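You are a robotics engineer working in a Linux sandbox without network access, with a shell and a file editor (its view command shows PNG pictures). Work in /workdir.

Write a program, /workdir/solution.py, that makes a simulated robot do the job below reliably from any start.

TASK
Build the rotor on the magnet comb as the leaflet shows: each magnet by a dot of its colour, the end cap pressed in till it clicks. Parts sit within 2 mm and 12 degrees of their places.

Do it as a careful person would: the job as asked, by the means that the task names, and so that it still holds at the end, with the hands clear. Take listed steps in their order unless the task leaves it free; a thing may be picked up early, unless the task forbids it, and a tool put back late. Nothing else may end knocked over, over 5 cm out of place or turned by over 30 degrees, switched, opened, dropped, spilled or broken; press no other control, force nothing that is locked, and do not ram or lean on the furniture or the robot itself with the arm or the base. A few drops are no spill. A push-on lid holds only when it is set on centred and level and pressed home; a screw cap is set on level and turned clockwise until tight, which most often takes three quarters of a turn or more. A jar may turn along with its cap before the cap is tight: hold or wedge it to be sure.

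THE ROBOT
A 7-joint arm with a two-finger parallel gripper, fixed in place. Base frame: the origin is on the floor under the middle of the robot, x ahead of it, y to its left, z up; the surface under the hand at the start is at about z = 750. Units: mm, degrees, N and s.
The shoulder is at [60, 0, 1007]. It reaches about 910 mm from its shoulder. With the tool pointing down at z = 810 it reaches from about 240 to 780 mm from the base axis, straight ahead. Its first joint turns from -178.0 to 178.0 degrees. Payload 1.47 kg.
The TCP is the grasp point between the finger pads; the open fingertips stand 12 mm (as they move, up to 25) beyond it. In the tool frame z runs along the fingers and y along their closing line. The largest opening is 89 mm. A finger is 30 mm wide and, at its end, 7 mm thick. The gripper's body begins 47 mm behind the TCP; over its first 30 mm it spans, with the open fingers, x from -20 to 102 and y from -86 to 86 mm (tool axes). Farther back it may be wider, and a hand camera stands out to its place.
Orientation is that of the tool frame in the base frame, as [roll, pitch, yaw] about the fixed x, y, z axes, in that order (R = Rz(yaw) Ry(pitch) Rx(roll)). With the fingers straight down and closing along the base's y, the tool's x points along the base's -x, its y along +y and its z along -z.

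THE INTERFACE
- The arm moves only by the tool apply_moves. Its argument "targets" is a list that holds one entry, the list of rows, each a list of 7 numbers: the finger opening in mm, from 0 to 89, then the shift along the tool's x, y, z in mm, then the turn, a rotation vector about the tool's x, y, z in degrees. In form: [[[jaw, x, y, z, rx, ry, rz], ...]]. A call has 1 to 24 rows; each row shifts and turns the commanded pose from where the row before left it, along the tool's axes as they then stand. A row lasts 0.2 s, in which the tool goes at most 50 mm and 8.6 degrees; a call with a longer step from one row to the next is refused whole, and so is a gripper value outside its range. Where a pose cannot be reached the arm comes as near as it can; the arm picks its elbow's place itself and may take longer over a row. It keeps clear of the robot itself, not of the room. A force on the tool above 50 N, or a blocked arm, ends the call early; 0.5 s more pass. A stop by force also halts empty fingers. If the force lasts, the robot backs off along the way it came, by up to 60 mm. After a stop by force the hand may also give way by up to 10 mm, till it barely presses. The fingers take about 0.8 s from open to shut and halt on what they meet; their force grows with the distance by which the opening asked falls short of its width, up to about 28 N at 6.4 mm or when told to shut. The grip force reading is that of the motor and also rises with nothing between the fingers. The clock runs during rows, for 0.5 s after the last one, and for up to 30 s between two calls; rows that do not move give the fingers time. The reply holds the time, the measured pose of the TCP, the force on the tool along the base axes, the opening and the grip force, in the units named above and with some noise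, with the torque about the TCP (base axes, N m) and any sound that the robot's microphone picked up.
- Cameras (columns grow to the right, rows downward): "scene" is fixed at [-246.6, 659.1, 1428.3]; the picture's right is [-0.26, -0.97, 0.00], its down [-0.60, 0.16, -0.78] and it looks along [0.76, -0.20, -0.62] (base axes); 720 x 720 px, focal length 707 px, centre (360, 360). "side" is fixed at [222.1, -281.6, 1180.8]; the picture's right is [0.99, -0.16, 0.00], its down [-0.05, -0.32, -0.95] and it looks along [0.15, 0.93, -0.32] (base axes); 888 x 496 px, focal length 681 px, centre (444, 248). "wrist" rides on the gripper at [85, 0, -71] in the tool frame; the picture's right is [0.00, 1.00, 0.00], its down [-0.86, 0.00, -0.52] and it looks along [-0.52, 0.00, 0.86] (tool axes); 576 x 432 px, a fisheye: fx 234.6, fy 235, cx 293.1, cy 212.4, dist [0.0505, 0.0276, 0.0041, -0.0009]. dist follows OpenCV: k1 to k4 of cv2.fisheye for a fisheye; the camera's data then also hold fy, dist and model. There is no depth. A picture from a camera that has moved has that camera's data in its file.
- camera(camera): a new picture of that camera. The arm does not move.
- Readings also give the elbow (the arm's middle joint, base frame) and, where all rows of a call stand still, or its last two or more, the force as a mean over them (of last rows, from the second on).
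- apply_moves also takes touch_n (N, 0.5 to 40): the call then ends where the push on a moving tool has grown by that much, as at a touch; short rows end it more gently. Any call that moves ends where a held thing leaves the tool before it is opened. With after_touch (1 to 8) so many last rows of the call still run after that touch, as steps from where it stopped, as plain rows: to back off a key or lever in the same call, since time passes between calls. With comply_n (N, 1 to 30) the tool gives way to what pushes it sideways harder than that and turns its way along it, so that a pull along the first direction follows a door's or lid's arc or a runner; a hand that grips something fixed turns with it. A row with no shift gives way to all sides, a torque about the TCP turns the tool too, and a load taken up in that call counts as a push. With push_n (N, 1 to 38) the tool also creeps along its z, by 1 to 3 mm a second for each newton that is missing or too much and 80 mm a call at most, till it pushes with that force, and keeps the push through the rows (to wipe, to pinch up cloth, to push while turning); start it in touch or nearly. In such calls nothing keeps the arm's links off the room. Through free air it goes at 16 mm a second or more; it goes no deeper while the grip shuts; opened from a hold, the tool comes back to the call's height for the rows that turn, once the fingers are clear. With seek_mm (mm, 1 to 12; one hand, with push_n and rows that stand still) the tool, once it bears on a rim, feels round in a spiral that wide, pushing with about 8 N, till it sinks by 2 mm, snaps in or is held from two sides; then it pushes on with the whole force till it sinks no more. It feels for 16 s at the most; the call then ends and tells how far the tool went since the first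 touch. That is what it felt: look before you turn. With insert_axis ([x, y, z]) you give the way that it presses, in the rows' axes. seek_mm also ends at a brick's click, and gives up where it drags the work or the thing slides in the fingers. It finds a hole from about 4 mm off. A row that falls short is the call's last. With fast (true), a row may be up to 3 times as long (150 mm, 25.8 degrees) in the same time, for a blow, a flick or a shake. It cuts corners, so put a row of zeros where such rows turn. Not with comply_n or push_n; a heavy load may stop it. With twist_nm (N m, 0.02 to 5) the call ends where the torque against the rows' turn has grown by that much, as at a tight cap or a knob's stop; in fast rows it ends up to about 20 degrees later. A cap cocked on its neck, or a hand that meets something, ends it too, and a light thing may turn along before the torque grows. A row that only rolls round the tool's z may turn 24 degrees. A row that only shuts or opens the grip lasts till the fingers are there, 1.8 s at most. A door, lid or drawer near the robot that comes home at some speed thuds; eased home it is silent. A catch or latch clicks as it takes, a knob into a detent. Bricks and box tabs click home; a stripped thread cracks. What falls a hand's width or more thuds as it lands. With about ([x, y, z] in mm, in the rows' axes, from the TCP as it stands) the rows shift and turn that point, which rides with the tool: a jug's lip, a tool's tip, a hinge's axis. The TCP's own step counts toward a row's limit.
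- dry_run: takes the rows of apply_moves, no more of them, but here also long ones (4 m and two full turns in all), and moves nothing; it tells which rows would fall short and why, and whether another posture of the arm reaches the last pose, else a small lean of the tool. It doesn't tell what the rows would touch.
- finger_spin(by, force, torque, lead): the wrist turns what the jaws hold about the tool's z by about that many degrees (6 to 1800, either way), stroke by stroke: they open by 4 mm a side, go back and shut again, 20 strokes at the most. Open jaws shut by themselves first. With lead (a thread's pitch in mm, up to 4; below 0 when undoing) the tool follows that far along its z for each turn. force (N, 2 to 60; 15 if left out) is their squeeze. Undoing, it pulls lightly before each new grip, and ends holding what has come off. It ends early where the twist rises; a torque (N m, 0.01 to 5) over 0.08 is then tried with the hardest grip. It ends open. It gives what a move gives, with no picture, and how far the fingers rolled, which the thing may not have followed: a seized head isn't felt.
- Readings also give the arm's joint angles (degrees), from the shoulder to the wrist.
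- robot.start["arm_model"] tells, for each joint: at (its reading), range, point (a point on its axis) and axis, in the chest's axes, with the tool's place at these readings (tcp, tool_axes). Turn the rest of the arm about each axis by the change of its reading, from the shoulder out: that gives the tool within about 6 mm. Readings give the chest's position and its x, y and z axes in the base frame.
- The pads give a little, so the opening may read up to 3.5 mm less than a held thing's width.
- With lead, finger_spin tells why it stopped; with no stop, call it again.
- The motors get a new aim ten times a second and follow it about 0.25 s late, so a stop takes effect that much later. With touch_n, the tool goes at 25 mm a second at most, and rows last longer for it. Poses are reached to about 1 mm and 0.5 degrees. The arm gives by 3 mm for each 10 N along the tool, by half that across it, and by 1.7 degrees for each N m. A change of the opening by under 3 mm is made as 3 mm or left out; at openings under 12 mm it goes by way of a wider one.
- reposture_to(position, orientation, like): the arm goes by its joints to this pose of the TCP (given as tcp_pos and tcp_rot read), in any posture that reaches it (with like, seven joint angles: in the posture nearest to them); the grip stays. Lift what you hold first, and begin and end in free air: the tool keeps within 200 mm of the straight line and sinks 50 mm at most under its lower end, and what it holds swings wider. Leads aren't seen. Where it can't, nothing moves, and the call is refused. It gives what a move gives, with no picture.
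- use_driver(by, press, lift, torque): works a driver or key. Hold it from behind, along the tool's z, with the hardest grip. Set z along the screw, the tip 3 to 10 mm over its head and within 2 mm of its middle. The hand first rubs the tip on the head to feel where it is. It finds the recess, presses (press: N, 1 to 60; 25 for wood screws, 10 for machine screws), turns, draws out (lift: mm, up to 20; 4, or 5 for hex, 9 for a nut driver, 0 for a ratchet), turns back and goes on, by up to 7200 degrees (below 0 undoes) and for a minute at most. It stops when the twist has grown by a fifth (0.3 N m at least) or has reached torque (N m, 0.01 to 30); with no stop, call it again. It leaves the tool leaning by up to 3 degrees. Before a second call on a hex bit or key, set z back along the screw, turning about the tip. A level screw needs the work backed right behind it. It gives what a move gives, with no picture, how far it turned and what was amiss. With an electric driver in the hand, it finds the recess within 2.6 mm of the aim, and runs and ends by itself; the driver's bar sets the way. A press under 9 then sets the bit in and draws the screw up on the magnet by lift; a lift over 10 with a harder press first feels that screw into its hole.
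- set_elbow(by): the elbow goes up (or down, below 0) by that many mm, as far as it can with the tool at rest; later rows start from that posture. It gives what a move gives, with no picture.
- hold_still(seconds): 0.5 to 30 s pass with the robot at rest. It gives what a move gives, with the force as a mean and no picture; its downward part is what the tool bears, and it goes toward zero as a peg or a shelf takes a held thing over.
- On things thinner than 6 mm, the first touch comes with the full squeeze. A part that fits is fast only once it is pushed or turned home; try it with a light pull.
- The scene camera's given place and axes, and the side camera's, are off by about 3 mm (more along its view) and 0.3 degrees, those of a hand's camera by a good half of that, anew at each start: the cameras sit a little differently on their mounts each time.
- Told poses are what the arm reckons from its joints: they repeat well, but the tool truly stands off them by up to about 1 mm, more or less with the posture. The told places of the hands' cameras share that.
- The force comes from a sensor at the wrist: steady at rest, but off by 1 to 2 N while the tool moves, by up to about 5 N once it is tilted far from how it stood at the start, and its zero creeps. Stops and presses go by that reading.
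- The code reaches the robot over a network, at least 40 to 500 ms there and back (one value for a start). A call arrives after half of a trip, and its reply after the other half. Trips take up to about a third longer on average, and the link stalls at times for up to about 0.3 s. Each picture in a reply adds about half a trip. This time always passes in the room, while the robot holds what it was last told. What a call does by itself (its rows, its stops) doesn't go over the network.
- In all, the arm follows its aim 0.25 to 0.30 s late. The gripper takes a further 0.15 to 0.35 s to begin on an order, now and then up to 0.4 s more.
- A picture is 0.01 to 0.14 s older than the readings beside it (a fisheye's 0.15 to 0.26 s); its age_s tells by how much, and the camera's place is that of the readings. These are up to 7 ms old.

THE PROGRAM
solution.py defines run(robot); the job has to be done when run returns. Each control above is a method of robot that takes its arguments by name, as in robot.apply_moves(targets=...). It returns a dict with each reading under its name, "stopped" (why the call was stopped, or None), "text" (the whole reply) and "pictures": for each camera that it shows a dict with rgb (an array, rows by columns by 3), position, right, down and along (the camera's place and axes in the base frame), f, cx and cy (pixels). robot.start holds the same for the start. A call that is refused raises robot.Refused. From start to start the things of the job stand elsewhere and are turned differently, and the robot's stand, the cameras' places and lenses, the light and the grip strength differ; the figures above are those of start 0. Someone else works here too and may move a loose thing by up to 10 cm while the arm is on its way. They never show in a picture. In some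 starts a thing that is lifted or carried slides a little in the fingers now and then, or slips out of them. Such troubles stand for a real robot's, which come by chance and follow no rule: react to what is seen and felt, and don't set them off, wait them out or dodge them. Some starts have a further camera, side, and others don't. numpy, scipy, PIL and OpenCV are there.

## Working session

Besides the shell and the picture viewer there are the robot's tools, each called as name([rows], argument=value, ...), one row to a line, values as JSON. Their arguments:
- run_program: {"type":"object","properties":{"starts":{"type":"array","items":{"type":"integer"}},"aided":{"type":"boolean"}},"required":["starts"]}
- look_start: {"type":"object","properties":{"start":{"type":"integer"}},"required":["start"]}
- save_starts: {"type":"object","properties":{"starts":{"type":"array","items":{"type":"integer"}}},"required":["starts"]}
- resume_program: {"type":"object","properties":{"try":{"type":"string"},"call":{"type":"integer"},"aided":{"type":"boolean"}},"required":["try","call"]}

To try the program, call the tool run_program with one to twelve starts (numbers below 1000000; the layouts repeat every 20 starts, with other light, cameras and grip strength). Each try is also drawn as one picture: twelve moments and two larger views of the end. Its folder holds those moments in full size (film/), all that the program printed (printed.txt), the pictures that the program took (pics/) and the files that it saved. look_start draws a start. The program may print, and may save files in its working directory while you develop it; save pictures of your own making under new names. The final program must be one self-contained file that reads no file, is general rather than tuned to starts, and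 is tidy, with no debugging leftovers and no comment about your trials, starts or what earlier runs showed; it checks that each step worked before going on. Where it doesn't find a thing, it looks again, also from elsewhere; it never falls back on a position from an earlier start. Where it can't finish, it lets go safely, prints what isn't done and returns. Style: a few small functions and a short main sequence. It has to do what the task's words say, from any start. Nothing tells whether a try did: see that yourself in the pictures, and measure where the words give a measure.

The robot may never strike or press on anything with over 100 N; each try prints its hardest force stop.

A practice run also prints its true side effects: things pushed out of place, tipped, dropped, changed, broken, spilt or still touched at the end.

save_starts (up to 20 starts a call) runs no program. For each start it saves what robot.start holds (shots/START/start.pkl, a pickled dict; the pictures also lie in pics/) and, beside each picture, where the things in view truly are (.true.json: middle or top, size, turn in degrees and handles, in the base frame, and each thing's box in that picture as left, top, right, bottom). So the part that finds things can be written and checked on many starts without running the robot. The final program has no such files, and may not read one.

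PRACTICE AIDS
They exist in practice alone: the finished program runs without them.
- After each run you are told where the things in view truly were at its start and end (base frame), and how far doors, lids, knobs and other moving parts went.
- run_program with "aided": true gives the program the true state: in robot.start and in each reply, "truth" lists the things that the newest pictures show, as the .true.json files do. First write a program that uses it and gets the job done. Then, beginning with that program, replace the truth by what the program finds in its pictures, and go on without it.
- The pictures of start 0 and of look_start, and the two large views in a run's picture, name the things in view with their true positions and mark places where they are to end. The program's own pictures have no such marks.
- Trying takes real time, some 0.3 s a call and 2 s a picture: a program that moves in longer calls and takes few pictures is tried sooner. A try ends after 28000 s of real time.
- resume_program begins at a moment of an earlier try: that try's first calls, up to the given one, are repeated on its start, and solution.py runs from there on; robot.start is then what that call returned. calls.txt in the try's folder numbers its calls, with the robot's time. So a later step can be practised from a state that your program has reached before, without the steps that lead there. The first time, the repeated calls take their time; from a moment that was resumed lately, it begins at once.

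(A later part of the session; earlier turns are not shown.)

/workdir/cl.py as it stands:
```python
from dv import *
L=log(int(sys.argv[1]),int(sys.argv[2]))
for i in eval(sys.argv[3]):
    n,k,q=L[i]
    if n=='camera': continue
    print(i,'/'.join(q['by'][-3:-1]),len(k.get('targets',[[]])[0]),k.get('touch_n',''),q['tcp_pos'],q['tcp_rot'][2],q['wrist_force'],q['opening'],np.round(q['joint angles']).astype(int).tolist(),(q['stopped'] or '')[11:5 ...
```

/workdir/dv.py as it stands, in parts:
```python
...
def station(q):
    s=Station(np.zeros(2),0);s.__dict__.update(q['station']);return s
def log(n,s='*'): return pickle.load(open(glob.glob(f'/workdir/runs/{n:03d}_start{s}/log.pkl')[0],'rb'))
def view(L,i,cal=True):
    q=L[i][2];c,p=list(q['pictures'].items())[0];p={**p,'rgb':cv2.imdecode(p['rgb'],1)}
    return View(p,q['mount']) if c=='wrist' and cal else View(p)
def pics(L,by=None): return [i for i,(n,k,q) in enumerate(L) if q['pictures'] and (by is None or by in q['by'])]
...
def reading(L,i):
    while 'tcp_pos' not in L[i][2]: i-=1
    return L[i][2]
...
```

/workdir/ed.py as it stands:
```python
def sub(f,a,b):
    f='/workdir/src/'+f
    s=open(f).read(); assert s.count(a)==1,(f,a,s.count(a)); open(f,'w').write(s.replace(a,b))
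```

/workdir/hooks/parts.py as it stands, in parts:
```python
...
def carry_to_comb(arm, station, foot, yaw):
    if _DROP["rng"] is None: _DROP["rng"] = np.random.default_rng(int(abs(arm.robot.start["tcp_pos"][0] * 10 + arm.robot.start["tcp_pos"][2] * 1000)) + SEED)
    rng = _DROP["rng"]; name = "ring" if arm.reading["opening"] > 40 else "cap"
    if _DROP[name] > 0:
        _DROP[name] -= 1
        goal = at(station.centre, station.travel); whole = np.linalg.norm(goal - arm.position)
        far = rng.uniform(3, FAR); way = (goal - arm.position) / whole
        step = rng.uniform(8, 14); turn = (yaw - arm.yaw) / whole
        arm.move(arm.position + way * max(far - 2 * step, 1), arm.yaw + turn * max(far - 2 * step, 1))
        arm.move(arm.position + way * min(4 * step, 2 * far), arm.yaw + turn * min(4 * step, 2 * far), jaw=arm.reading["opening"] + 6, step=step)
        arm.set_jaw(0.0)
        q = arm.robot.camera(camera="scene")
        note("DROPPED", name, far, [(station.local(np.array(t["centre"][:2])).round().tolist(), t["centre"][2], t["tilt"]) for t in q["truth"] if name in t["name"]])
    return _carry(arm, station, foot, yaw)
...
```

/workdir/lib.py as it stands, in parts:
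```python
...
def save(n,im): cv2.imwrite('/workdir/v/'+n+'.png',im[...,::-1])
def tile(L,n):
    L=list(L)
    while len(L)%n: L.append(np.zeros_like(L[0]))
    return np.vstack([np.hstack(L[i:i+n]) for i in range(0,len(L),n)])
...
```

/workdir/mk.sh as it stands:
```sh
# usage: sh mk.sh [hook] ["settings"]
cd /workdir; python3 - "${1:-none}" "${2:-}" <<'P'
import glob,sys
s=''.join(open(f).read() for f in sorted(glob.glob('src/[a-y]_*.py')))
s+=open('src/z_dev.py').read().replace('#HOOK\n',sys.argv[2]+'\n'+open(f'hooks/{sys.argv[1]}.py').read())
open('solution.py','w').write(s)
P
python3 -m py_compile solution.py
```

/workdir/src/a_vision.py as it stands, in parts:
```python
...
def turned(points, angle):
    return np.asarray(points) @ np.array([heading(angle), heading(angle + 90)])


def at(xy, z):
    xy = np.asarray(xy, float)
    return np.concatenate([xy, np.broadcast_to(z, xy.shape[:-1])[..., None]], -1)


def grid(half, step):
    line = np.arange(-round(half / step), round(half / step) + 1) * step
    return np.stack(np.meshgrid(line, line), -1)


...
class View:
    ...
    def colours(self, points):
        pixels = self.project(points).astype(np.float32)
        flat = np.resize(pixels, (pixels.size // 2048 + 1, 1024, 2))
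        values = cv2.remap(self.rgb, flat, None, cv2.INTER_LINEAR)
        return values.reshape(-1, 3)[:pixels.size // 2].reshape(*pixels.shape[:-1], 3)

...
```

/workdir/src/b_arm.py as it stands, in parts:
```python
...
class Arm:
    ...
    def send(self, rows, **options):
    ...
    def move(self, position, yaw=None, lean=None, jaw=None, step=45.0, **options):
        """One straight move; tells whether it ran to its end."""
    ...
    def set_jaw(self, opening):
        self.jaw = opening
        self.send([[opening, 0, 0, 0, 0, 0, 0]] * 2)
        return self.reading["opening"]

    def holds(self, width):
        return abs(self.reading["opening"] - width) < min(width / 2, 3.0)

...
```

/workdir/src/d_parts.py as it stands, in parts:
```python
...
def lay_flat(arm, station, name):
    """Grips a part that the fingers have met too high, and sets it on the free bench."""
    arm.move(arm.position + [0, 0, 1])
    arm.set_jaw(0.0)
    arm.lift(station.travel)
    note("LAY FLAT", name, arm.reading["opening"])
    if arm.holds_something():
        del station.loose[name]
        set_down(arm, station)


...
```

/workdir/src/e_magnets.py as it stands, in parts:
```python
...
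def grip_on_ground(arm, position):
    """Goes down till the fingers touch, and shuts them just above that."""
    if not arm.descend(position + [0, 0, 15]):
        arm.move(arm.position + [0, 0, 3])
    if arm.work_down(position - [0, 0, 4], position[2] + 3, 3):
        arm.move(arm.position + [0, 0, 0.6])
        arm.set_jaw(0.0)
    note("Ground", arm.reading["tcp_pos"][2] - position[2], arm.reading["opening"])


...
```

run_program(starts=[16,6,7,11,12], aided=true)

```text
start 16: the program ran to its end; ended at 1640 s after 886 calls; force stops 1, the hardest at 128 N; side effects: none; picture: runs/015_start16/film.png
truly, at the start (base frame, mm): steel rotor ring middle [361.0, -51.0, 769.0], turned 122.0 degrees; red magnet blank middle [378.0, 202.0, 772.0], turned -90.0 degrees; red magnet blank middle [378.0, 174.0, 772.0], turned -90.0 degrees; red magnet blank middle [378.0, 146.0, 772.0], turned -90.0 degrees; red magnet blank middle [378.0, 118.0, 772.0], turned -90.0 degrees; red magnet blank middle [422.0, 188.0, 772.0], turned -90.0 degrees; red magnet blank middle [422.0, 160.0, 772.0], turned -90.0 degrees; red magnet blank middle [422.0, 132.0, 772.0], turned -90.0 degrees; blue magnet blank middle [378.0, -138.0, 772.0], turned -90.0 degrees; blue magnet blank middle [378.0, -166.0, 772.0], turned -90.0 degrees; blue magnet blank middle [378.0, -194.0, 772.0], turned -90.0 degrees; blue magnet blank middle [378.0, -222.0, 772.0], turned -90.0 degrees; blue magnet blank middle [422.0, -152.0, 772.0], turned -90.0 degrees; blue magnet blank middle [422.0, -180.0, 772.0], turned -90.0 degrees; blue magnet blank middle [422.0, -208.0, 772.0], turned -90.0 degrees; spoked end cap middle [514.0, -180.0, 761.0], turned -29.0 degrees
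truly, at the end (base frame, mm): 
[72] STOP stopped in row 4: the held thing left the tool; the commande ['mount_magnets', 'take_magnet', 'lift'] 4 [-184. -112.] 868.0
[163] STOP stopped in row 1: the force on the tool passed its limit at  ['mount_magnets', 'recover_magnet', 'lift_out'] 2 [-178.  -87.] 790.0
[207] STOP stopped in row 8: the held thing left the tool; the commande ['mount_magnets', 'recover_magnet', 'stand_up'] 14 [  33. -165.] 815.0
[248] STOP stopped in row 5: the held thing left the tool; the commande ['mount_magnets', 'take_magnet', 'lift'] 5 [  11. -160.] 868.0
[397] STOP stopped in row 2: the held thing left the tool; the commande ['mount_magnets', 'insert_magnet', 'move'] 2 [ 120. -106.] 868.0
[472] STOP stopped in row 4: the held thing left the tool; the commande ['mount_magnets', 'insert_magnet', 'insert_magnet'] 6 [ 39. -32.] 868.0
[502] STOP stopped in row 7: the held thing left the tool; the commande ['mount_magnets', 'recover_magnet', 'lift_out'] 12 [  63. -142.] 868.0
[552] STOP stopped in row 3: the held thing left the tool; the commande ['mount_magnets', 'recover_magnet', 'stand_up'] 3 [   8. -184.] 815.0
[857] STOP stopped in row 6: the held thing left the tool; the commande ['put_cap_on', 'carry_to_comb', 'go'] 9 [51.  7.] 869.0
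[877] HEARD snap
The rotor is built.
real 1378

start 6: the program ran to its end; ended at 1093 s after 621 calls; force stops 0; side effects: none; picture: runs/015_start6/film.png
truly, at the start (base frame, mm): steel rotor ring middle [343.0, 211.0, 769.0], turned 121.0 degrees; red magnet blank middle [195.0, 410.0, 772.0], turned -45.0 degrees; red magnet blank middle [215.0, 390.0, 772.0], turned -45.0 degrees; red magnet blank middle [235.0, 371.0, 772.0], turned -45.0 degrees; red magnet blank middle [254.0, 351.0, 772.0], turned -45.0 degrees; red magnet blank middle [236.0, 431.0, 772.0], turned -45.0 degrees; red magnet blank middle [256.0, 412.0, 772.0], turned -45.0 degrees; red magnet blank middle [276.0, 392.0, 772.0], turned -45.0 degrees; blue magnet blank middle [436.0, 170.0, 772.0], turned -45.0 degrees; blue magnet blank middle [455.0, 150.0, 772.0], turned -45.0 degrees; blue magnet blank middle [475.0, 130.0, 772.0], turned -45.0 degrees; blue magnet blank middle [495.0, 111.0, 772.0], turned -45.0 degrees; blue magnet blank middle [477.0, 191.0, 772.0], turned -45.0 degrees; blue magnet blank middle [496.0, 171.0, 772.0], turned -45.0 degrees; blue magnet blank middle [516.0, 152.0, 772.0], turned -45.0 degrees; spoked end cap middle [611.0, 205.0, 761.0], turned 9.0 degrees
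truly, at the end (base frame, mm): steel rotor ring middle [424.0, 339.0, 793.0], turned 156.0 degrees; red magnet blank middle [444.0, 327.0, 790.0], turned 58.0 degrees; red magnet blank middle [447.0, 347.0, 790.0], turned -71.0 degrees; red magnet blank middle [432.0, 362.0, 790.0], turned -19.0 degrees; red magnet blank middle [412.0, 360.0, 790.0], turned 33.0 degrees; red magnet blank middle [400.0, 342.0, 790.0], turned -96.0 degrees; red magnet blank middle [407.0, 323.0, 790.0], turned -45.0 degrees; red magnet blank middle [427.0, 316.0, 790.0], turned 6.0 degrees; blue magnet blank middle [437.0, 319.0, 790.0], turned 32.0 degrees; blue magnet blank middle [441.0, 357.0, 790.0], turned -43.0 degrees; blue magnet blank middle [448.0, 336.0, 790.0], turned 84.0 degrees; blue magnet blank middle [421.0, 363.0, 790.0], turned 6.0 degrees; blue magnet blank middle [416.0, 317.0, 790.0], turned -16.0 degrees; blue magnet blank middle [404.0, 353.0, 790.0], turned 58.0 degrees; blue magnet blank middle [402.0, 331.0, 790.0], turned -71.0 degrees; spoked end cap middle [424.0, 339.0, 818.0], turned 74.0 degrees
[527] STOP stopped in row 3: the held thing left the tool; the commande ['mount_magnets', 'recover_magnet', 'lift_out'] 6 [118. -89.] 788.0
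[611] HEARD snap
The rotor is built.
real 969

start 7: the program ran to its end; ended at 894 s after 538 calls; force stops 0; side effects: none; picture: runs/015_start7/film.png
truly, at the start (base frame, mm): steel rotor ring middle [370.0, 504.0, 769.0], turned 128.0 degrees; red magnet blank middle [231.0, 445.0, 772.0], turned -45.0 degrees; red magnet blank middle [250.0, 426.0, 772.0], turned -45.0 degrees; red magnet blank middle [270.0, 406.0, 772.0], turned -45.0 degrees; red magnet blank middle [290.0, 386.0, 772.0], turned -45.0 degrees; red magnet blank middle [272.0, 467.0, 772.0], turned -45.0 degrees; red magnet blank middle [291.0, 447.0, 772.0], turned -45.0 degrees; red magnet blank middle [311.0, 427.0, 772.0], turned -45.0 degrees; blue magnet blank middle [471.0, 205.0, 772.0], turned -45.0 degrees; blue magnet blank middle [491.0, 185.0, 772.0], turned -45.0 degrees; blue magnet blank middle [511.0, 165.0, 772.0], turned -45.0 degrees; blue magnet blank middle [530.0, 146.0, 772.0], turned -45.0 degrees; blue magnet blank middle [512.0, 226.0, 772.0], turned -45.0 degrees; blue magnet blank middle [532.0, 206.0, 772.0], turned -45.0 degrees; blue magnet blank middle [552.0, 187.0, 772.0], turned -45.0 degrees; spoked end cap middle [323.0, 277.0, 761.0], turned 77.0 degrees
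truly, at the end (base frame, mm): steel rotor ring middle [459.0, 375.0, 793.0], turned 84.0 degrees; red magnet blank middle [482.0, 383.0, 790.0], turned -66.0 degrees; red magnet blank middle [468.0, 398.0, 790.0], turned -20.0 degrees; red magnet blank middle [447.0, 395.0, 790.0], turned 31.0 degrees; red magnet blank middle [436.0, 378.0, 790.0], turned -96.0 degrees; red magnet blank middle [480.0, 362.0, 790.0], turned 58.0 degrees; red magnet blank middle [443.0, 358.0, 790.0], turned -45.0 degrees; red magnet blank middle [462.0, 351.0, 790.0], turned 6.0 degrees; blue magnet blank middle [477.0, 392.0, 790.0], turned -45.0 degrees; blue magnet blank middle [473.0, 354.0, 790.0], turned -148.0 degrees; blue magnet blank middle [457.0, 399.0, 790.0], turned 6.0 degrees; blue magnet blank middle [452.0, 352.0, 790.0], turned 160.0 degrees; blue magnet blank middle [484.0, 372.0, 790.0], turned -96.0 degrees; blue magnet blank middle [439.0, 388.0, 790.0], turned 52.0 degrees; blue magnet blank middle [437.0, 367.0, 790.0], turned -69.0 degrees; spoked end cap middle [459.0, 375.0, 818.0], turned 77.0 degrees
[529] HEARD snap
The rotor is built.
real 802

start 11: the program ran to its end; ended at 1043 s after 577 calls; force stops 0; side effects: none; picture: runs/015_start11/film.png
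truly, at the start (base frame, mm): steel rotor ring middle [558.0, 484.0, 769.0], turned -161.0 degrees; red magnet blank middle [372.0, 446.0, 772.0], turned -45.0 degrees; red magnet blank middle [392.0, 426.0, 772.0], turned -45.0 degrees; red magnet blank middle [411.0, 406.0, 772.0], turned -45.0 degrees; red magnet blank middle [431.0, 386.0, 772.0], turned -45.0 degrees; red magnet blank middle [413.0, 467.0, 772.0], turned -45.0 degrees; red magnet blank middle [433.0, 447.0, 772.0], turned -45.0 degrees; red magnet blank middle [452.0, 427.0, 772.0], turned -45.0 degrees; blue magnet blank middle [612.0, 205.0, 772.0], turned -45.0 degrees; blue magnet blank middle [632.0, 186.0, 772.0], turned -45.0 degrees; blue magnet blank middle [652.0, 166.0, 772.0], turned -45.0 degrees; blue magnet blank middle [672.0, 146.0, 772.0], turned -45.0 degrees; blue magnet blank middle [653.0, 227.0, 772.0], turned -45.0 degrees; blue magnet blank middle [673.0, 207.0, 772.0], turned -45.0 degrees; blue magnet blank middle [693.0, 187.0, 772.0], turned -45.0 degrees; spoked end cap middle [712.0, 303.0, 761.0], turned -180.0 degrees
truly, at the end (base frame, mm): 
[423] STOP stopped in row 3: the held thing left the tool; the commande ['mount_magnets', 'recover_magnet', 'stand_up'] 3 [   7. -147.] 814.0
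[556] STOP stopped in row 4: the held thing left the tool; the commande ['put_cap_on', 'carry_to_comb', 'go'] 4 [-2. -1.] 868.0
[568] HEARD snap
The rotor is built.
real 888

start 12: the program ran to its end; ended at 1293 s after 690 calls; force stops 0; side effects: none; picture: runs/015_start12/film.png
truly, at the start (base frame, mm): steel rotor ring middle [398.0, 333.0, 769.0], turned 16.0 degrees; red magnet blank middle [301.0, 516.0, 772.0], turned -45.0 degrees; red magnet blank middle [321.0, 497.0, 772.0], turned -45.0 degrees; red magnet blank middle [341.0, 477.0, 772.0], turned -45.0 degrees; red magnet blank middle [360.0, 457.0, 772.0], turned -45.0 degrees; red magnet blank middle [342.0, 538.0, 772.0], turned -45.0 degrees; red magnet blank middle [362.0, 518.0, 772.0], turned -45.0 degrees; red magnet blank middle [382.0, 498.0, 772.0], turned -45.0 degrees; blue magnet blank middle [542.0, 276.0, 772.0], turned -45.0 degrees; blue magnet blank middle [561.0, 256.0, 772.0], turned -45.0 degrees; blue magnet blank middle [581.0, 236.0, 772.0], turned -45.0 degrees; blue magnet blank middle [601.0, 217.0, 772.0], turned -45.0 degrees; blue magnet blank middle [583.0, 297.0, 772.0], turned -45.0 degrees; blue magnet blank middle [602.0, 277.0, 772.0], turned -45.0 degrees; blue magnet blank middle [622.0, 258.0, 772.0], turned -45.0 degrees; spoked end cap middle [645.0, 351.0, 761.0], turned 86.0 degrees
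truly, at the end (base frame, mm): steel rotor ring middle [530.0, 446.0, 793.0], turned 20.0 degrees; red magnet blank middle [550.0, 433.0, 790.0], turned 57.0 degrees; red magnet blank middle [553.0, 453.0, 790.0], turned -71.0 degrees; red magnet blank middle [538.0, 469.0, 790.0], turned -18.0 degrees; red magnet blank middle [517.0, 466.0, 790.0], turned 32.0 degrees; red magnet blank middle [506.0, 448.0, 790.0], turned -96.0 degrees; red magnet blank middle [513.0, 429.0, 790.0], turned -47.0 degrees; red magnet blank middle [533.0, 422.0, 790.0], turned 4.0 degrees; blue magnet blank middle [522.0, 423.0, 790.0], turned -20.0 degrees; blue magnet blank middle [554.0, 443.0, 790.0], turned 84.0 degrees; blue magnet blank middle [543.0, 425.0, 790.0], turned -144.0 degrees; blue magnet blank middle [548.0, 463.0, 790.0], turned -47.0 degrees; blue magnet blank middle [527.0, 470.0, 790.0], turned 6.0 degrees; blue magnet blank middle [510.0, 459.0, 790.0], turned 58.0 degrees; blue magnet blank middle [507.0, 437.0, 790.0], turned -70.0 degrees; spoked end cap middle [530.0, 446.0, 818.0], turned 135.0 degrees
[508] STOP stopped in row 3: the held thing left the tool; the commande ['mount_magnets', 'recover_magnet', 'lift_out'] 6 [169. -90.] 789.0
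[680] HEARD snap
The rotor is built.
real 1054
```

```bash
cd /workdir; python3 cl.py 15 16 "range(148,168)" | sed -E 's/\[(-?[0-9]+, ){6}-?[0-9]+\]//'; python3 st.py 15 16 140 180 | cut -c1-220; python3 - <<'P'
from dv import *
L=log(15,16);print(L[162][2]['text'][-260:]);print(np.round(L[162][1]['targets'][0],1),L[162][2]['wrist_torque'])
K=[k for k in pics(L) if k<162][-3:]+[k for k in pics(L) if k>162][:3];st=station(L[162][2]);c=np.array(L[162][2]['tcp_pos'])
save('a',tile([np.clip(view(L,k).colours(at(c[:2]+turned(grid(40,.35)*[1,-1],st.angle),762)),0,255).astype(np.uint8) for k in K],6))
P
```

```text
149 go/move 4  [315.7, 166.2, 887.5] 0.1 [0.7, 0.2, 0.3] 59.5  
151 go/move 3  [366.4, 227.3, 888.1] 0.1 [0.2, -0.2, 0.2] 59.5  
153 go/move 4  [366.6, 106.2, 888.0] 0.1 [0.3, 0.2, -0.1] 59.5  
155 go/move 24  [398.7, 164.2, 868.3] 173.2 [0.3, 0.2, 0.2] 28.3  
156 go/move 2  [400.7, 166.5, 868.5] -179.9 [-0.2, -0.3, 0.4] 28.3  
157 go/move 2  [399.8, 166.6, 840.5] 180.0 [0.0, -0.2, 0.0] 28.3  
158 feel/move 10 5 [399.5, 166.7, 795.8] -179.9 [0.1, -0.1, 0.3] 28.3  
159 work_down/move 2  [399.6, 166.8, 796.0] -179.9 [0.4, 0.0, 0.3] 28.3  
160 feel/move 9 3 [399.7, 167.5, 781.3] 180.0 [-0.6, -0.3, 0.7] 28.3  row 8: the force on the tool changed by
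161 grip_on_ground/move 2  [399.7, 167.6, 781.3] -179.5 [-0.2, -0.2, 0.2] 28.3  
162 grip_on_ground/set_jaw 2  [402.3, 167.6, 790.0] -179.7 [-3.1, -8.3, 15.9] 0.0  row 1: the force on the tool passed its
163 feel/move 6 8 [400.4, 172.0, 792.8] -179.2 [0.2, -0.2, 0.6] 0.0  
164 go/move 5  [400.7, 171.9, 868.2] -179.2 [0.3, 0.0, 0.1] 0.0  
165 go/move 24  [319.7, 167.5, 887.7] 7.0 [0.4, 0.0, 0.3] 60.4  
166 go/move 2  [316.0, 167.1, 887.1] 0.4 [0.1, -0.3, 0.1] 60.0  
149 L[-178,-88]z8a-58:0.50 | at [-142,-69] true [-179,-89]z8t90 [-31,71]z2t90
155 L[-178,-88]z8a-57:0.52 room -inf merit 29.64 Pinch | at [-177,-90] true [-179,-89]z8t90 [-31,71]z2t90
163 Ground 9.15
172 L[-182,-87]z9a-88:0.50 room -inf merit 26.46 Pinch | at [-179,-89] true [-183,-88]z8t90 [-31,71]z2t90
180 Ground -1.66
t axes: [[1.0, 0.0, 0.0003], [0.0, 1.0, 0.0003], [-0.0003, -0.0003, 1.0]]
stops so far: 1, the hardest at 128 N
stopped in row 1: the force on the tool passed its limit at 128 N (the readings are from after the stop); the commanded pose is now the measured one
[[0. 0. 0. 0. 0. 0. 0.]
 [0. 0. 0. 0. 0. 0. 0.]] [-0.25, -0.15, -0.14]
```

View /workdir/v/a.png

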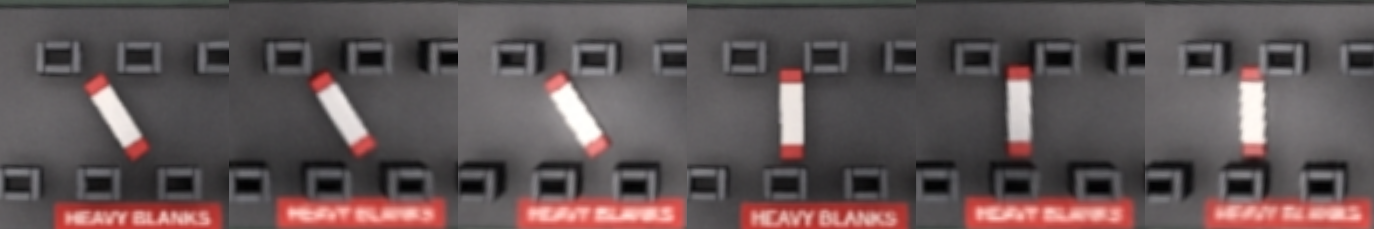

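```bash
cd /workdir; sed -n '160,164p' runs/015_start16/calls.txt; cat > solution.py <<'P'
def run(robot):
    print(robot.start["tcp_pos"], robot.start["opening"])
    for jaw in (25, 22, 19, 16, 13, 10, 7, 0):
        r = robot.apply_moves(targets=[[[jaw, 0, 0, 0, 0, 0, 0]]])
        print(jaw, r["time_s"], r["tcp_pos"], r["wrist_force"], r["opening"], r["gripper_force"], r["stopped"])
P
```

```text
160 283.2 s apply_moves
161 285.6 s apply_moves
162 286.8 s apply_moves
163 288.2 s apply_moves
164 290.2 s apply_moves
```

resume_program(try="015_start16", call=162)

```text
start 16: the program ran to its end; ended at 299 s after 8 calls; force stops 0; side effects: rotor red is still touched; picture: runs/016_start16/film.png
truly, at the start (base frame, mm): steel rotor ring middle [361.0, -51.0, 769.0], turned 122.0 degrees; red magnet blank middle [378.0, 202.0, 772.0], turned -90.0 degrees; red magnet blank middle [378.0, 174.0, 772.0], turned -90.0 degrees; red magnet blank middle [378.0, 146.0, 772.0], turned -90.0 degrees; red magnet blank middle [378.0, 118.0, 772.0], turned -90.0 degrees; red magnet blank middle [422.0, 188.0, 772.0], turned -90.0 degrees; red magnet blank middle [422.0, 160.0, 772.0], turned -90.0 degrees; red magnet blank middle [422.0, 132.0, 772.0], turned -90.0 degrees; blue magnet blank middle [378.0, -138.0, 772.0], turned -90.0 degrees; blue magnet blank middle [378.0, -166.0, 772.0], turned -90.0 degrees; blue magnet blank middle [378.0, -194.0, 772.0], turned -90.0 degrees; blue magnet blank middle [378.0, -222.0, 772.0], turned -90.0 degrees; blue magnet blank middle [422.0, -152.0, 772.0], turned -90.0 degrees; blue magnet blank middle [422.0, -180.0, 772.0], turned -90.0 degrees; blue magnet blank middle [422.0, -208.0,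 772.0], turned -90.0 degrees; spoked end cap middle [514.0, -180.0, 761.0], turned -29.0 degrees
truly, at the end (base frame, mm): steel rotor ring middle [490.0, -10.0, 793.0], turned 171.0 degrees; red magnet blank middle [403.0, 172.0, 759.0], turned 92.0 degrees; red magnet blank middle [561.0, 20.0, 752.0], turned -17.0 degrees; red magnet blank middle [511.0, -20.0, 790.0], turned -115.0 degrees; red magnet blank middle [512.0, 0.0, 790.0], turned -65.0 degrees; red magnet blank middle [495.0, 14.0, 790.0], turned -13.0 degrees; red magnet blank middle [475.0, 9.0, 790.0], turned -142.0 degrees; red magnet blank middle [466.0, -10.0, 790.0], turned -94.0 degrees; blue magnet blank middle [378.0, -138.0, 772.0], turned -90.0 degrees; blue magnet blank middle [378.0, -166.0, 772.0], turned -90.0 degrees; blue magnet blank middle [378.0, -194.0, 772.0], turned -90.0 degrees; blue magnet blank middle [378.0, -222.0, 772.0], turned -90.0 degrees; blue magnet blank middle [422.0, -152.0, 772.0], turned -90.0 degrees; blue magnet blank middle [422.0, -180.0, 772.0], turned -90.0 degrees; blue magnet blank middle [422.0, -208.0, 772.0], turned -90.0 degrees; spoked end cap middle [514.0, -180.0, 761.0], turned -29.0 degrees
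[399.6, 167.4, 781.1] 28.3
25 288.3 [399.6, 167.5, 782.2] [0.5, -0.2, 0.5] 24.4 0.1 None
22 289.8 [399.6, 167.5, 782.2] [0.1, 0.1, 0.3] 21.6 0.0 None
19 291.3 [399.6, 167.5, 782.2] [0.4, -0.2, 0.3] 18.4 0.0 None
16 292.9 [399.6, 167.5, 782.2] [0.3, -0.2, 0.0] 15.6 0.0 None
13 294.6 [400.1, 168.6, 781.8] [-0.5, 2.6, 0.6] 13.2 1.1 None
10 296.2 [400.0, 167.0, 781.5] [0.3, 0.2, 0.0] 18.8 0.0 stopped in row 1: the held thing left the tool; the commanded pose is now the measured one
7 298.1 [399.6, 170.3, 782.1] [-0.2, 4.9, 0.0] 8.8 2.4 stopped in row 1: the held thing left the tool; the commanded pose is now the measured one
0 299.3 [399.4, 170.8, 782.4] [0.1, 5.3, 0.2] 7.9 15.8 None
```

```bash
cd /workdir; cat > solution.py <<'P'
def run(robot):
    r = robot.apply_moves(targets=[[[jaw, 0, 0, 0, 0, 0, 0] for jaw in (24, 20, 16, 12, 8, 4, 0, 0)]])
    print(r["time_s"], r["tcp_pos"], r["wrist_force"], r["opening"], r["gripper_force"], r["stopped"])
P
```

```text
(no output)
```

resume_program(try="015_start16", call=162)

```text
start 16: the program ran to its end; ended at 290 s after 1 calls; force stops 0; side effects: rotor red is still touched; picture: runs/017_start16/film.png
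truly, at the start (base frame, mm): steel rotor ring middle [361.0, -51.0, 769.0], turned 122.0 degrees; red magnet blank middle [378.0, 202.0, 772.0], turned -90.0 degrees; red magnet blank middle [378.0, 174.0, 772.0], turned -90.0 degrees; red magnet blank middle [378.0, 146.0, 772.0], turned -90.0 degrees; red magnet blank middle [378.0, 118.0, 772.0], turned -90.0 degrees; red magnet blank middle [422.0, 188.0, 772.0], turned -90.0 degrees; red magnet blank middle [422.0, 160.0, 772.0], turned -90.0 degrees; red magnet blank middle [422.0, 132.0, 772.0], turned -90.0 degrees; blue magnet blank middle [378.0, -138.0, 772.0], turned -90.0 degrees; blue magnet blank middle [378.0, -166.0, 772.0], turned -90.0 degrees; blue magnet blank middle [378.0, -194.0, 772.0], turned -90.0 degrees; blue magnet blank middle [378.0, -222.0, 772.0], turned -90.0 degrees; blue magnet blank middle [422.0, -152.0, 772.0], turned -90.0 degrees; blue magnet blank middle [422.0, -180.0, 772.0], turned -90.0 degrees; blue magnet blank middle [422.0, -208.0, 772.0], turned -90.0 degrees; spoked end cap middle [514.0, -180.0, 761.0], turned -29.0 degrees
truly, at the end (base frame, mm): steel rotor ring middle [490.0, -10.0, 793.0], turned 171.0 degrees; red magnet blank middle [402.0, 172.0, 759.0], turned 91.0 degrees; red magnet blank middle [561.0, 20.0, 752.0], turned -17.0 degrees; blue magnet blank middle [378.0, -138.0, 772.0], turned -90.0 degrees; blue magnet blank middle [378.0, -166.0, 772.0], turned -90.0 degrees; blue magnet blank middle [378.0, -194.0, 772.0], turned -90.0 degrees; blue magnet blank middle [378.0, -222.0, 772.0], turned -90.0 degrees; blue magnet blank middle [422.0, -152.0, 772.0], turned -90.0 degrees; blue magnet blank middle [422.0, -180.0, 772.0], turned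 -90.0 degrees; blue magnet blank middle [422.0, -208.0, 772.0], turned -90.0 degrees; spoked end cap middle [514.0, -180.0, 761.0], turned -29.0 degrees; motor tray pack middle [550.0, 450.0, 777.0], turned -89.0 degrees; motor tray pack middle [550.0, 450.0, 831.0], turned -90.0 degrees; leaflet middle [735.0, 66.0, 883.0], turned -89.0 degrees
290.2 [400.2, 171.2, 782.7] [0.6, 6.6, 0.2] 7.9 22.0 None
```

```bash
cd /workdir; python3 - <<'P'
from ed import sub
sub('b_arm.py','''    def holds(self, width):''','''    def grip(self):
        """Shuts the fingers in small steps, so that they strike nothing hard."""
        self.jaw = 0.0
        steps = np.arange(self.reading["opening"] - 4, 3, -4)[:9]
        self.send([[opening, 0, 0, 0, 0, 0, 0] for opening in (*steps, 0, 0)])

    def holds(self, width):''')
sub('d_parts.py','''    arm.move(arm.position + [0, 0, 1])
    arm.set_jaw(0.0)''','''    arm.move(arm.position + [0, 0, 1])
    arm.grip()''')
sub('d_parts.py','''        arm.set_jaw(0.0)
        if arm.holds(width):''','''        arm.grip()
        if arm.holds(width):''')
sub('e_magnets.py','''        arm.move(arm.position + [0, 0, 0.6])
        arm.set_jaw(0.0)''','''        arm.move(arm.position + [0, 0, 0.6])
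        arm.grip()''')
sub('e_magnets.py','''            arm.set_jaw(0.0)
            break''','''            arm.grip()
            break''')
P
sed -i 's/far = rng.uniform(3, FAR); way = (goal - arm.position) \/ whole/far = rng.uniform(3, FAR) if FAR > 0 else max(whole - rng.uniform(8, -FAR), 3); way = (goal - arm.position) \/ whole/; s/way \* min(4 \* step, 2 \* far)/way * min(4 * step, 2 * far, whole - far + 2 * step)/; s/note("DROPPED", name, far,/note("DROPPED", name, whole - far,/' hooks/parts.py; sh mk.sh parts "SEED=1;FAR=-65;DROPS={'ring':0,'cap':2}"
```

```text
(no output)
```

run_program(starts=[3,9,14,17,18], aided=true)

```text
start 3: the program ran to its end; ended at 308 s after 174 calls; force stops 0; side effects: none; picture: runs/018_start3/film.png
truly, at the start (base frame, mm): steel rotor ring middle [493.0, 342.0, 769.0], turned 25.0 degrees; red magnet blank middle [124.0, 481.0, 772.0], turned -45.0 degrees; red magnet blank middle [144.0, 461.0, 772.0], turned -45.0 degrees; red magnet blank middle [164.0, 441.0, 772.0], turned -45.0 degrees; red magnet blank middle [184.0, 422.0, 772.0], turned -45.0 degrees; red magnet blank middle [165.0, 502.0, 772.0], turned -45.0 degrees; red magnet blank middle [185.0, 482.0, 772.0], turned -45.0 degrees; red magnet blank middle [205.0, 463.0, 772.0], turned -45.0 degrees; blue magnet blank middle [365.0, 241.0, 772.0], turned -45.0 degrees; blue magnet blank middle [385.0, 221.0, 772.0], turned -45.0 degrees; blue magnet blank middle [404.0, 201.0, 772.0], turned -45.0 degrees; blue magnet blank middle [424.0, 181.0, 772.0], turned -45.0 degrees; blue magnet blank middle [406.0, 262.0, 772.0], turned -45.0 degrees; blue magnet blank middle [426.0, 242.0, 772.0], turned -45.0 degrees; blue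 magnet blank middle [445.0, 222.0, 772.0], turned -45.0 degrees; spoked end cap middle [280.0, 305.0, 761.0], turned -162.0 degrees
truly, at the end (base frame, mm): steel rotor ring middle [353.0, 410.0, 793.0], turned -170.0 degrees; red magnet blank middle [124.0, 481.0, 772.0], turned -45.0 degrees; red magnet blank middle [144.0, 461.0, 772.0], turned -45.0 degrees; red magnet blank middle [164.0, 441.0, 772.0], turned -45.0 degrees; red magnet blank middle [184.0, 422.0, 772.0], turned -45.0 degrees; red magnet blank middle [165.0, 502.0, 772.0], turned -45.0 degrees; red magnet blank middle [185.0, 482.0, 772.0], turned -45.0 degrees; red magnet blank middle [205.0, 463.0, 772.0], turned -45.0 degrees; blue magnet blank middle [365.0, 241.0, 772.0], turned -45.0 degrees; blue magnet blank middle [385.0, 221.0, 772.0], turned -45.0 degrees; blue magnet blank middle [404.0, 201.0, 772.0], turned -45.0 degrees; blue magnet blank middle [424.0, 181.0, 772.0], turned -45.0 degrees; blue magnet blank middle [406.0, 262.0, 772.0], turned -45.0 degrees; blue magnet blank middle [426.0, 242.0, 772.0], turned -45.0 degrees; blue magnet blank middle [445.0, 222.0, 772.0], turned -45.0 degrees; spoked end cap middle [286.0, 336.0, 761.0], turned 121.0 degrees
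[63] DROPPED cap 62.03 [([26.0, -75.0], 768.0, 16)]
[77] LAY FLAT cap 20.0
[99] DROPPED cap 14.54 [([5.0, -100.0], 761.0, 180)]
[113] LAY FLAT cap 0.0
[124] LAY FLAT cap 0.0
[135] LAY FLAT cap 0.0
[146] LAY FLAT cap 0.0
[157] LAY FLAT cap 0.0
[172] LAY FLAT cap 0.0
Stopped, as the cap cannot be taken. Not done: the end cap.
real 250

start 9: the program ran to its end; ended at 227 s after 146 calls; force stops 0; side effects: none; picture: runs/018_start9/film.png
truly, at the start (base frame, mm): steel rotor ring middle [403.0, 243.0, 769.0], turned -71.0 degrees; red magnet blank middle [266.0, 410.0, 772.0], turned -45.0 degrees; red magnet blank middle [286.0, 390.0, 772.0], turned -45.0 degrees; red magnet blank middle [305.0, 371.0, 772.0], turned -45.0 degrees; red magnet blank middle [325.0, 351.0, 772.0], turned -45.0 degrees; red magnet blank middle [307.0, 431.0, 772.0], turned -45.0 degrees; red magnet blank middle [327.0, 412.0, 772.0], turned -45.0 degrees; red magnet blank middle [346.0, 392.0, 772.0], turned -45.0 degrees; blue magnet blank middle [506.0, 170.0, 772.0], turned -45.0 degrees; blue magnet blank middle [526.0, 150.0, 772.0], turned -45.0 degrees; blue magnet blank middle [546.0, 130.0, 772.0], turned -45.0 degrees; blue magnet blank middle [566.0, 111.0, 772.0], turned -45.0 degrees; blue magnet blank middle [547.0, 191.0, 772.0], turned -45.0 degrees; blue magnet blank middle [567.0, 171.0, 772.0], turned -45.0 degrees; blue magnet blank middle [587.0, 152.0, 772.0], turned -45.0 degrees; spoked end cap middle [624.0, 244.0, 761.0], turned 117.0 degrees
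truly, at the end (base frame, mm): steel rotor ring middle [495.0, 340.0, 793.0], turned -69.0 degrees; red magnet blank middle [266.0, 410.0, 772.0], turned -45.0 degrees; red magnet blank middle [286.0, 390.0, 772.0], turned -45.0 degrees; red magnet blank middle [305.0, 371.0, 772.0], turned -45.0 degrees; red magnet blank middle [325.0, 351.0, 772.0], turned -45.0 degrees; red magnet blank middle [307.0, 431.0, 772.0], turned -45.0 degrees; red magnet blank middle [327.0, 412.0, 772.0], turned -45.0 degrees; red magnet blank middle [346.0, 392.0, 772.0], turned -45.0 degrees; blue magnet blank middle [506.0, 170.0, 772.0], turned -45.0 degrees; blue magnet blank middle [526.0, 150.0, 772.0], turned -45.0 degrees; blue magnet blank middle [546.0, 130.0, 772.0], turned -45.0 degrees; blue magnet blank middle [566.0, 111.0, 772.0], turned -45.0 degrees; blue magnet blank middle [547.0, 191.0, 772.0], turned -45.0 degrees; blue magnet blank middle [567.0, 171.0, 772.0], turned -45.0 degrees; blue magnet blank middle [587.0, 152.0, 772.0], turned -45.0 degrees; spoked end cap middle [546.0, 244.0, 761.0], turned -35.0 degrees
[63] DROPPED cap 45.17 [([103.0, -31.0], 761.0, 180)]
[77] LAY FLAT cap 0.0
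[92] LAY FLAT cap 0.0
[103] LAY FLAT cap 0.0
[114] LAY FLAT cap 0.0
[125] LAY FLAT cap 0.0
[144] LAY FLAT cap 0.0
Stopped, as the cap cannot be taken. Not done: the end cap.
real 190

start 14: the program ran to its end; ended at 255 s after 135 calls; force stops 0; side effects: none; picture: runs/018_start14/film.png
truly, at the start (base frame, mm): steel rotor ring middle [462.0, 531.0, 769.0], turned -42.0 degrees; red magnet blank middle [336.0, 481.0, 772.0], turned -45.0 degrees; red magnet blank middle [356.0, 461.0, 772.0], turned -45.0 degrees; red magnet blank middle [376.0, 441.0, 772.0], turned -45.0 degrees; red magnet blank middle [396.0, 422.0, 772.0], turned -45.0 degrees; red magnet blank middle [377.0, 502.0, 772.0], turned -45.0 degrees; red magnet blank middle [397.0, 482.0, 772.0], turned -45.0 degrees; red magnet blank middle [417.0, 463.0, 772.0], turned -45.0 degrees; blue magnet blank middle [577.0, 241.0, 772.0], turned -45.0 degrees; blue magnet blank middle [597.0, 221.0, 772.0], turned -45.0 degrees; blue magnet blank middle [617.0, 201.0, 772.0], turned -45.0 degrees; blue magnet blank middle [636.0, 181.0, 772.0], turned -45.0 degrees; blue magnet blank middle [618.0, 262.0, 772.0], turned -45.0 degrees; blue magnet blank middle [638.0, 242.0, 772.0], turned -45.0 degrees; blue magnet blank middle [658.0, 222.0, 772.0], turned -45.0 degrees; spoked end cap middle [723.0, 267.0, 761.0], turned 48.0 degrees
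truly, at the end (base frame, mm): steel rotor ring middle [566.0, 411.0, 793.0], turned -46.0 degrees; red magnet blank middle [336.0, 481.0, 772.0], turned -45.0 degrees; red magnet blank middle [356.0, 461.0, 772.0], turned -45.0 degrees; red magnet blank middle [376.0, 441.0, 772.0], turned -45.0 degrees; red magnet blank middle [396.0, 422.0, 772.0], turned -45.0 degrees; red magnet blank middle [377.0, 502.0, 772.0], turned -45.0 degrees; red magnet blank middle [397.0, 482.0, 772.0], turned -45.0 degrees; red magnet blank middle [417.0, 463.0, 772.0], turned -45.0 degrees; blue magnet blank middle [577.0, 241.0, 772.0], turned -45.0 degrees; blue magnet blank middle [597.0, 221.0, 772.0], turned -45.0 degrees; blue magnet blank middle [617.0, 201.0, 772.0], turned -45.0 degrees; blue magnet blank middle [636.0, 181.0, 772.0], turned -45.0 degrees; blue magnet blank middle [618.0, 262.0, 772.0], turned -45.0 degrees; blue magnet blank middle [638.0, 242.0, 772.0], turned -45.0 degrees; blue magnet blank middle [658.0, 222.0, 772.0], turned -45.0 degrees; spoked end cap middle [626.0, 366.0, 761.0], turned 45.0 degrees
[64] DROPPED cap 37.54 [([73.0, 12.0], 761.0, 180)]
[78] LAY FLAT cap 0.0
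[89] LAY FLAT cap 0.0
[100] LAY FLAT cap 0.0
[111] LAY FLAT cap 0.0
[122] LAY FLAT cap 0.0
[133] LAY FLAT cap 0.0
Stopped, as the cap cannot be taken. Not done: the end cap.
real 200

start 17: the program ran to its end; ended at 234 s after 135 calls; force stops 0; side effects: none; picture: runs/018_start17/film.png
truly, at the start (base frame, mm): steel rotor ring middle [302.0, 613.0, 769.0], turned -132.0 degrees; red magnet blank middle [195.0, 552.0, 772.0], turned -45.0 degrees; red magnet blank middle [215.0, 532.0, 772.0], turned -45.0 degrees; red magnet blank middle [235.0, 512.0, 772.0], turned -45.0 degrees; red magnet blank middle [254.0, 492.0, 772.0], turned -45.0 degrees; red magnet blank middle [236.0, 573.0, 772.0], turned -45.0 degrees; red magnet blank middle [256.0, 553.0, 772.0], turned -45.0 degrees; red magnet blank middle [276.0, 533.0, 772.0], turned -45.0 degrees; blue magnet blank middle [435.0, 311.0, 772.0], turned -45.0 degrees; blue magnet blank middle [455.0, 292.0, 772.0], turned -45.0 degrees; blue magnet blank middle [475.0, 272.0, 772.0], turned -45.0 degrees; blue magnet blank middle [495.0, 252.0, 772.0], turned -45.0 degrees; blue magnet blank middle [476.0, 333.0, 772.0], turned -45.0 degrees; blue magnet blank middle [496.0, 313.0, 772.0], turned -45.0 degrees; blue magnet blank middle [516.0, 293.0, 772.0], turned -45.0 degrees; spoked end cap middle [345.0, 440.0, 761.0], turned -172.0 degrees
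truly, at the end (base frame, mm): steel rotor ring middle [424.0, 481.0, 793.0], turned -147.0 degrees; red magnet blank middle [195.0, 552.0, 772.0], turned -45.0 degrees; red magnet blank middle [215.0, 532.0, 772.0], turned -45.0 degrees; red magnet blank middle [235.0, 512.0, 772.0], turned -45.0 degrees; red magnet blank middle [254.0, 492.0, 772.0], turned -45.0 degrees; red magnet blank middle [236.0, 573.0, 772.0], turned -45.0 degrees; red magnet blank middle [256.0, 553.0, 772.0], turned -45.0 degrees; red magnet blank middle [276.0, 533.0, 772.0], turned -45.0 degrees; blue magnet blank middle [435.0, 311.0, 772.0], turned -45.0 degrees; blue magnet blank middle [455.0, 292.0, 772.0], turned -45.0 degrees; blue magnet blank middle [475.0, 272.0, 772.0], turned -45.0 degrees; blue magnet blank middle [495.0, 252.0, 772.0], turned -45.0 degrees; blue magnet blank middle [476.0, 333.0, 772.0], turned -45.0 degrees; blue magnet blank middle [496.0, 313.0, 772.0], turned -45.0 degrees; blue magnet blank middle [516.0, 293.0, 772.0], turned -45.0 degrees; spoked end cap middle [364.0, 450.0, 761.0], turned 48.0 degrees
[64] DROPPED cap 35.7 [([-21.0, -64.0], 761.0, 180)]
[78] LAY FLAT cap 0.0
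[89] LAY FLAT cap 0.0
[100] LAY FLAT cap 0.0
[111] LAY FLAT cap 0.0
[122] LAY FLAT cap 0.0
[133] LAY FLAT cap 0.0
Stopped, as the cap cannot be taken. Not done: the end cap.
real 184

start 18: the program ran to its end; ended at 279 s after 153 calls; force stops 0; side effects: none; picture: runs/018_start18/film.png
truly, at the start (base frame, mm): steel rotor ring middle [305.0, 278.0, 769.0], turned -21.0 degrees; red magnet blank middle [378.0, 252.0, 772.0], turned -90.0 degrees; red magnet blank middle [378.0, 224.0, 772.0], turned -90.0 degrees; red magnet blank middle [378.0, 196.0, 772.0], turned -90.0 degrees; red magnet blank middle [378.0, 168.0, 772.0], turned -90.0 degrees; red magnet blank middle [422.0, 238.0, 772.0], turned -90.0 degrees; red magnet blank middle [422.0, 210.0, 772.0], turned -90.0 degrees; red magnet blank middle [422.0, 182.0, 772.0], turned -90.0 degrees; blue magnet blank middle [378.0, -88.0, 772.0], turned -90.0 degrees; blue magnet blank middle [378.0, -116.0, 772.0], turned -90.0 degrees; blue magnet blank middle [378.0, -144.0, 772.0], turned -90.0 degrees; blue magnet blank middle [378.0, -172.0, 772.0], turned -90.0 degrees; blue magnet blank middle [422.0, -102.0, 772.0], turned -90.0 degrees; blue magnet blank middle [422.0, -130.0, 772.0], turned -90.0 degrees; blue magnet blank middle [422.0, -158.0, 772.0], turned -90.0 degrees; spoked end cap middle [521.0, -108.0, 761.0], turned -77.0 degrees
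truly, at the end (base frame, mm): steel rotor ring middle [490.0, 40.0, 793.0], turned 19.0 degrees; red magnet blank middle [378.0, 252.0, 772.0], turned -90.0 degrees; red magnet blank middle [378.0, 224.0, 772.0], turned -90.0 degrees; red magnet blank middle [378.0, 196.0, 772.0], turned -90.0 degrees; red magnet blank middle [378.0, 168.0, 772.0], turned -90.0 degrees; red magnet blank middle [422.0, 238.0, 772.0], turned -90.0 degrees; red magnet blank middle [422.0, 210.0, 772.0], turned -90.0 degrees; red magnet blank middle [422.0, 182.0, 772.0], turned -90.0 degrees; blue magnet blank middle [378.0, -88.0, 772.0], turned -90.0 degrees; blue magnet blank middle [378.0, -116.0, 772.0], turned -90.0 degrees; blue magnet blank middle [378.0, -144.0, 772.0], turned -90.0 degrees; blue magnet blank middle [378.0, -172.0, 772.0], turned -90.0 degrees; blue magnet blank middle [422.0, -102.0, 772.0], turned -90.0 degrees; blue magnet blank middle [422.0, -130.0, 772.0], turned -90.0 degrees; blue magnet blank middle [422.0, -158.0, 772.0], turned -90.0 degrees; spoked end cap middle [515.0, -57.0, 761.0], turned 95.0 degrees
[61] STOP stopped in row 4: the held thing left the tool; the commande ['put_cap_on', 'carry_to_comb', 'move'] 4 [81. 17.] 868.0
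[64] DROPPED cap 59.9 [([119.0, 26.0], 761.0, 0)]
[82] DROPPED cap 40.04 [([97.0, 25.0], 761.0, 180)]
[96] LAY FLAT cap 0.0
[107] LAY FLAT cap 0.0
[118] LAY FLAT cap 0.0
[129] LAY FLAT cap 0.0
[140] LAY FLAT cap 0.0
[151] LAY FLAT cap 0.0
Stopped, as the cap cannot be taken. Not done: the end cap.
real 221
```

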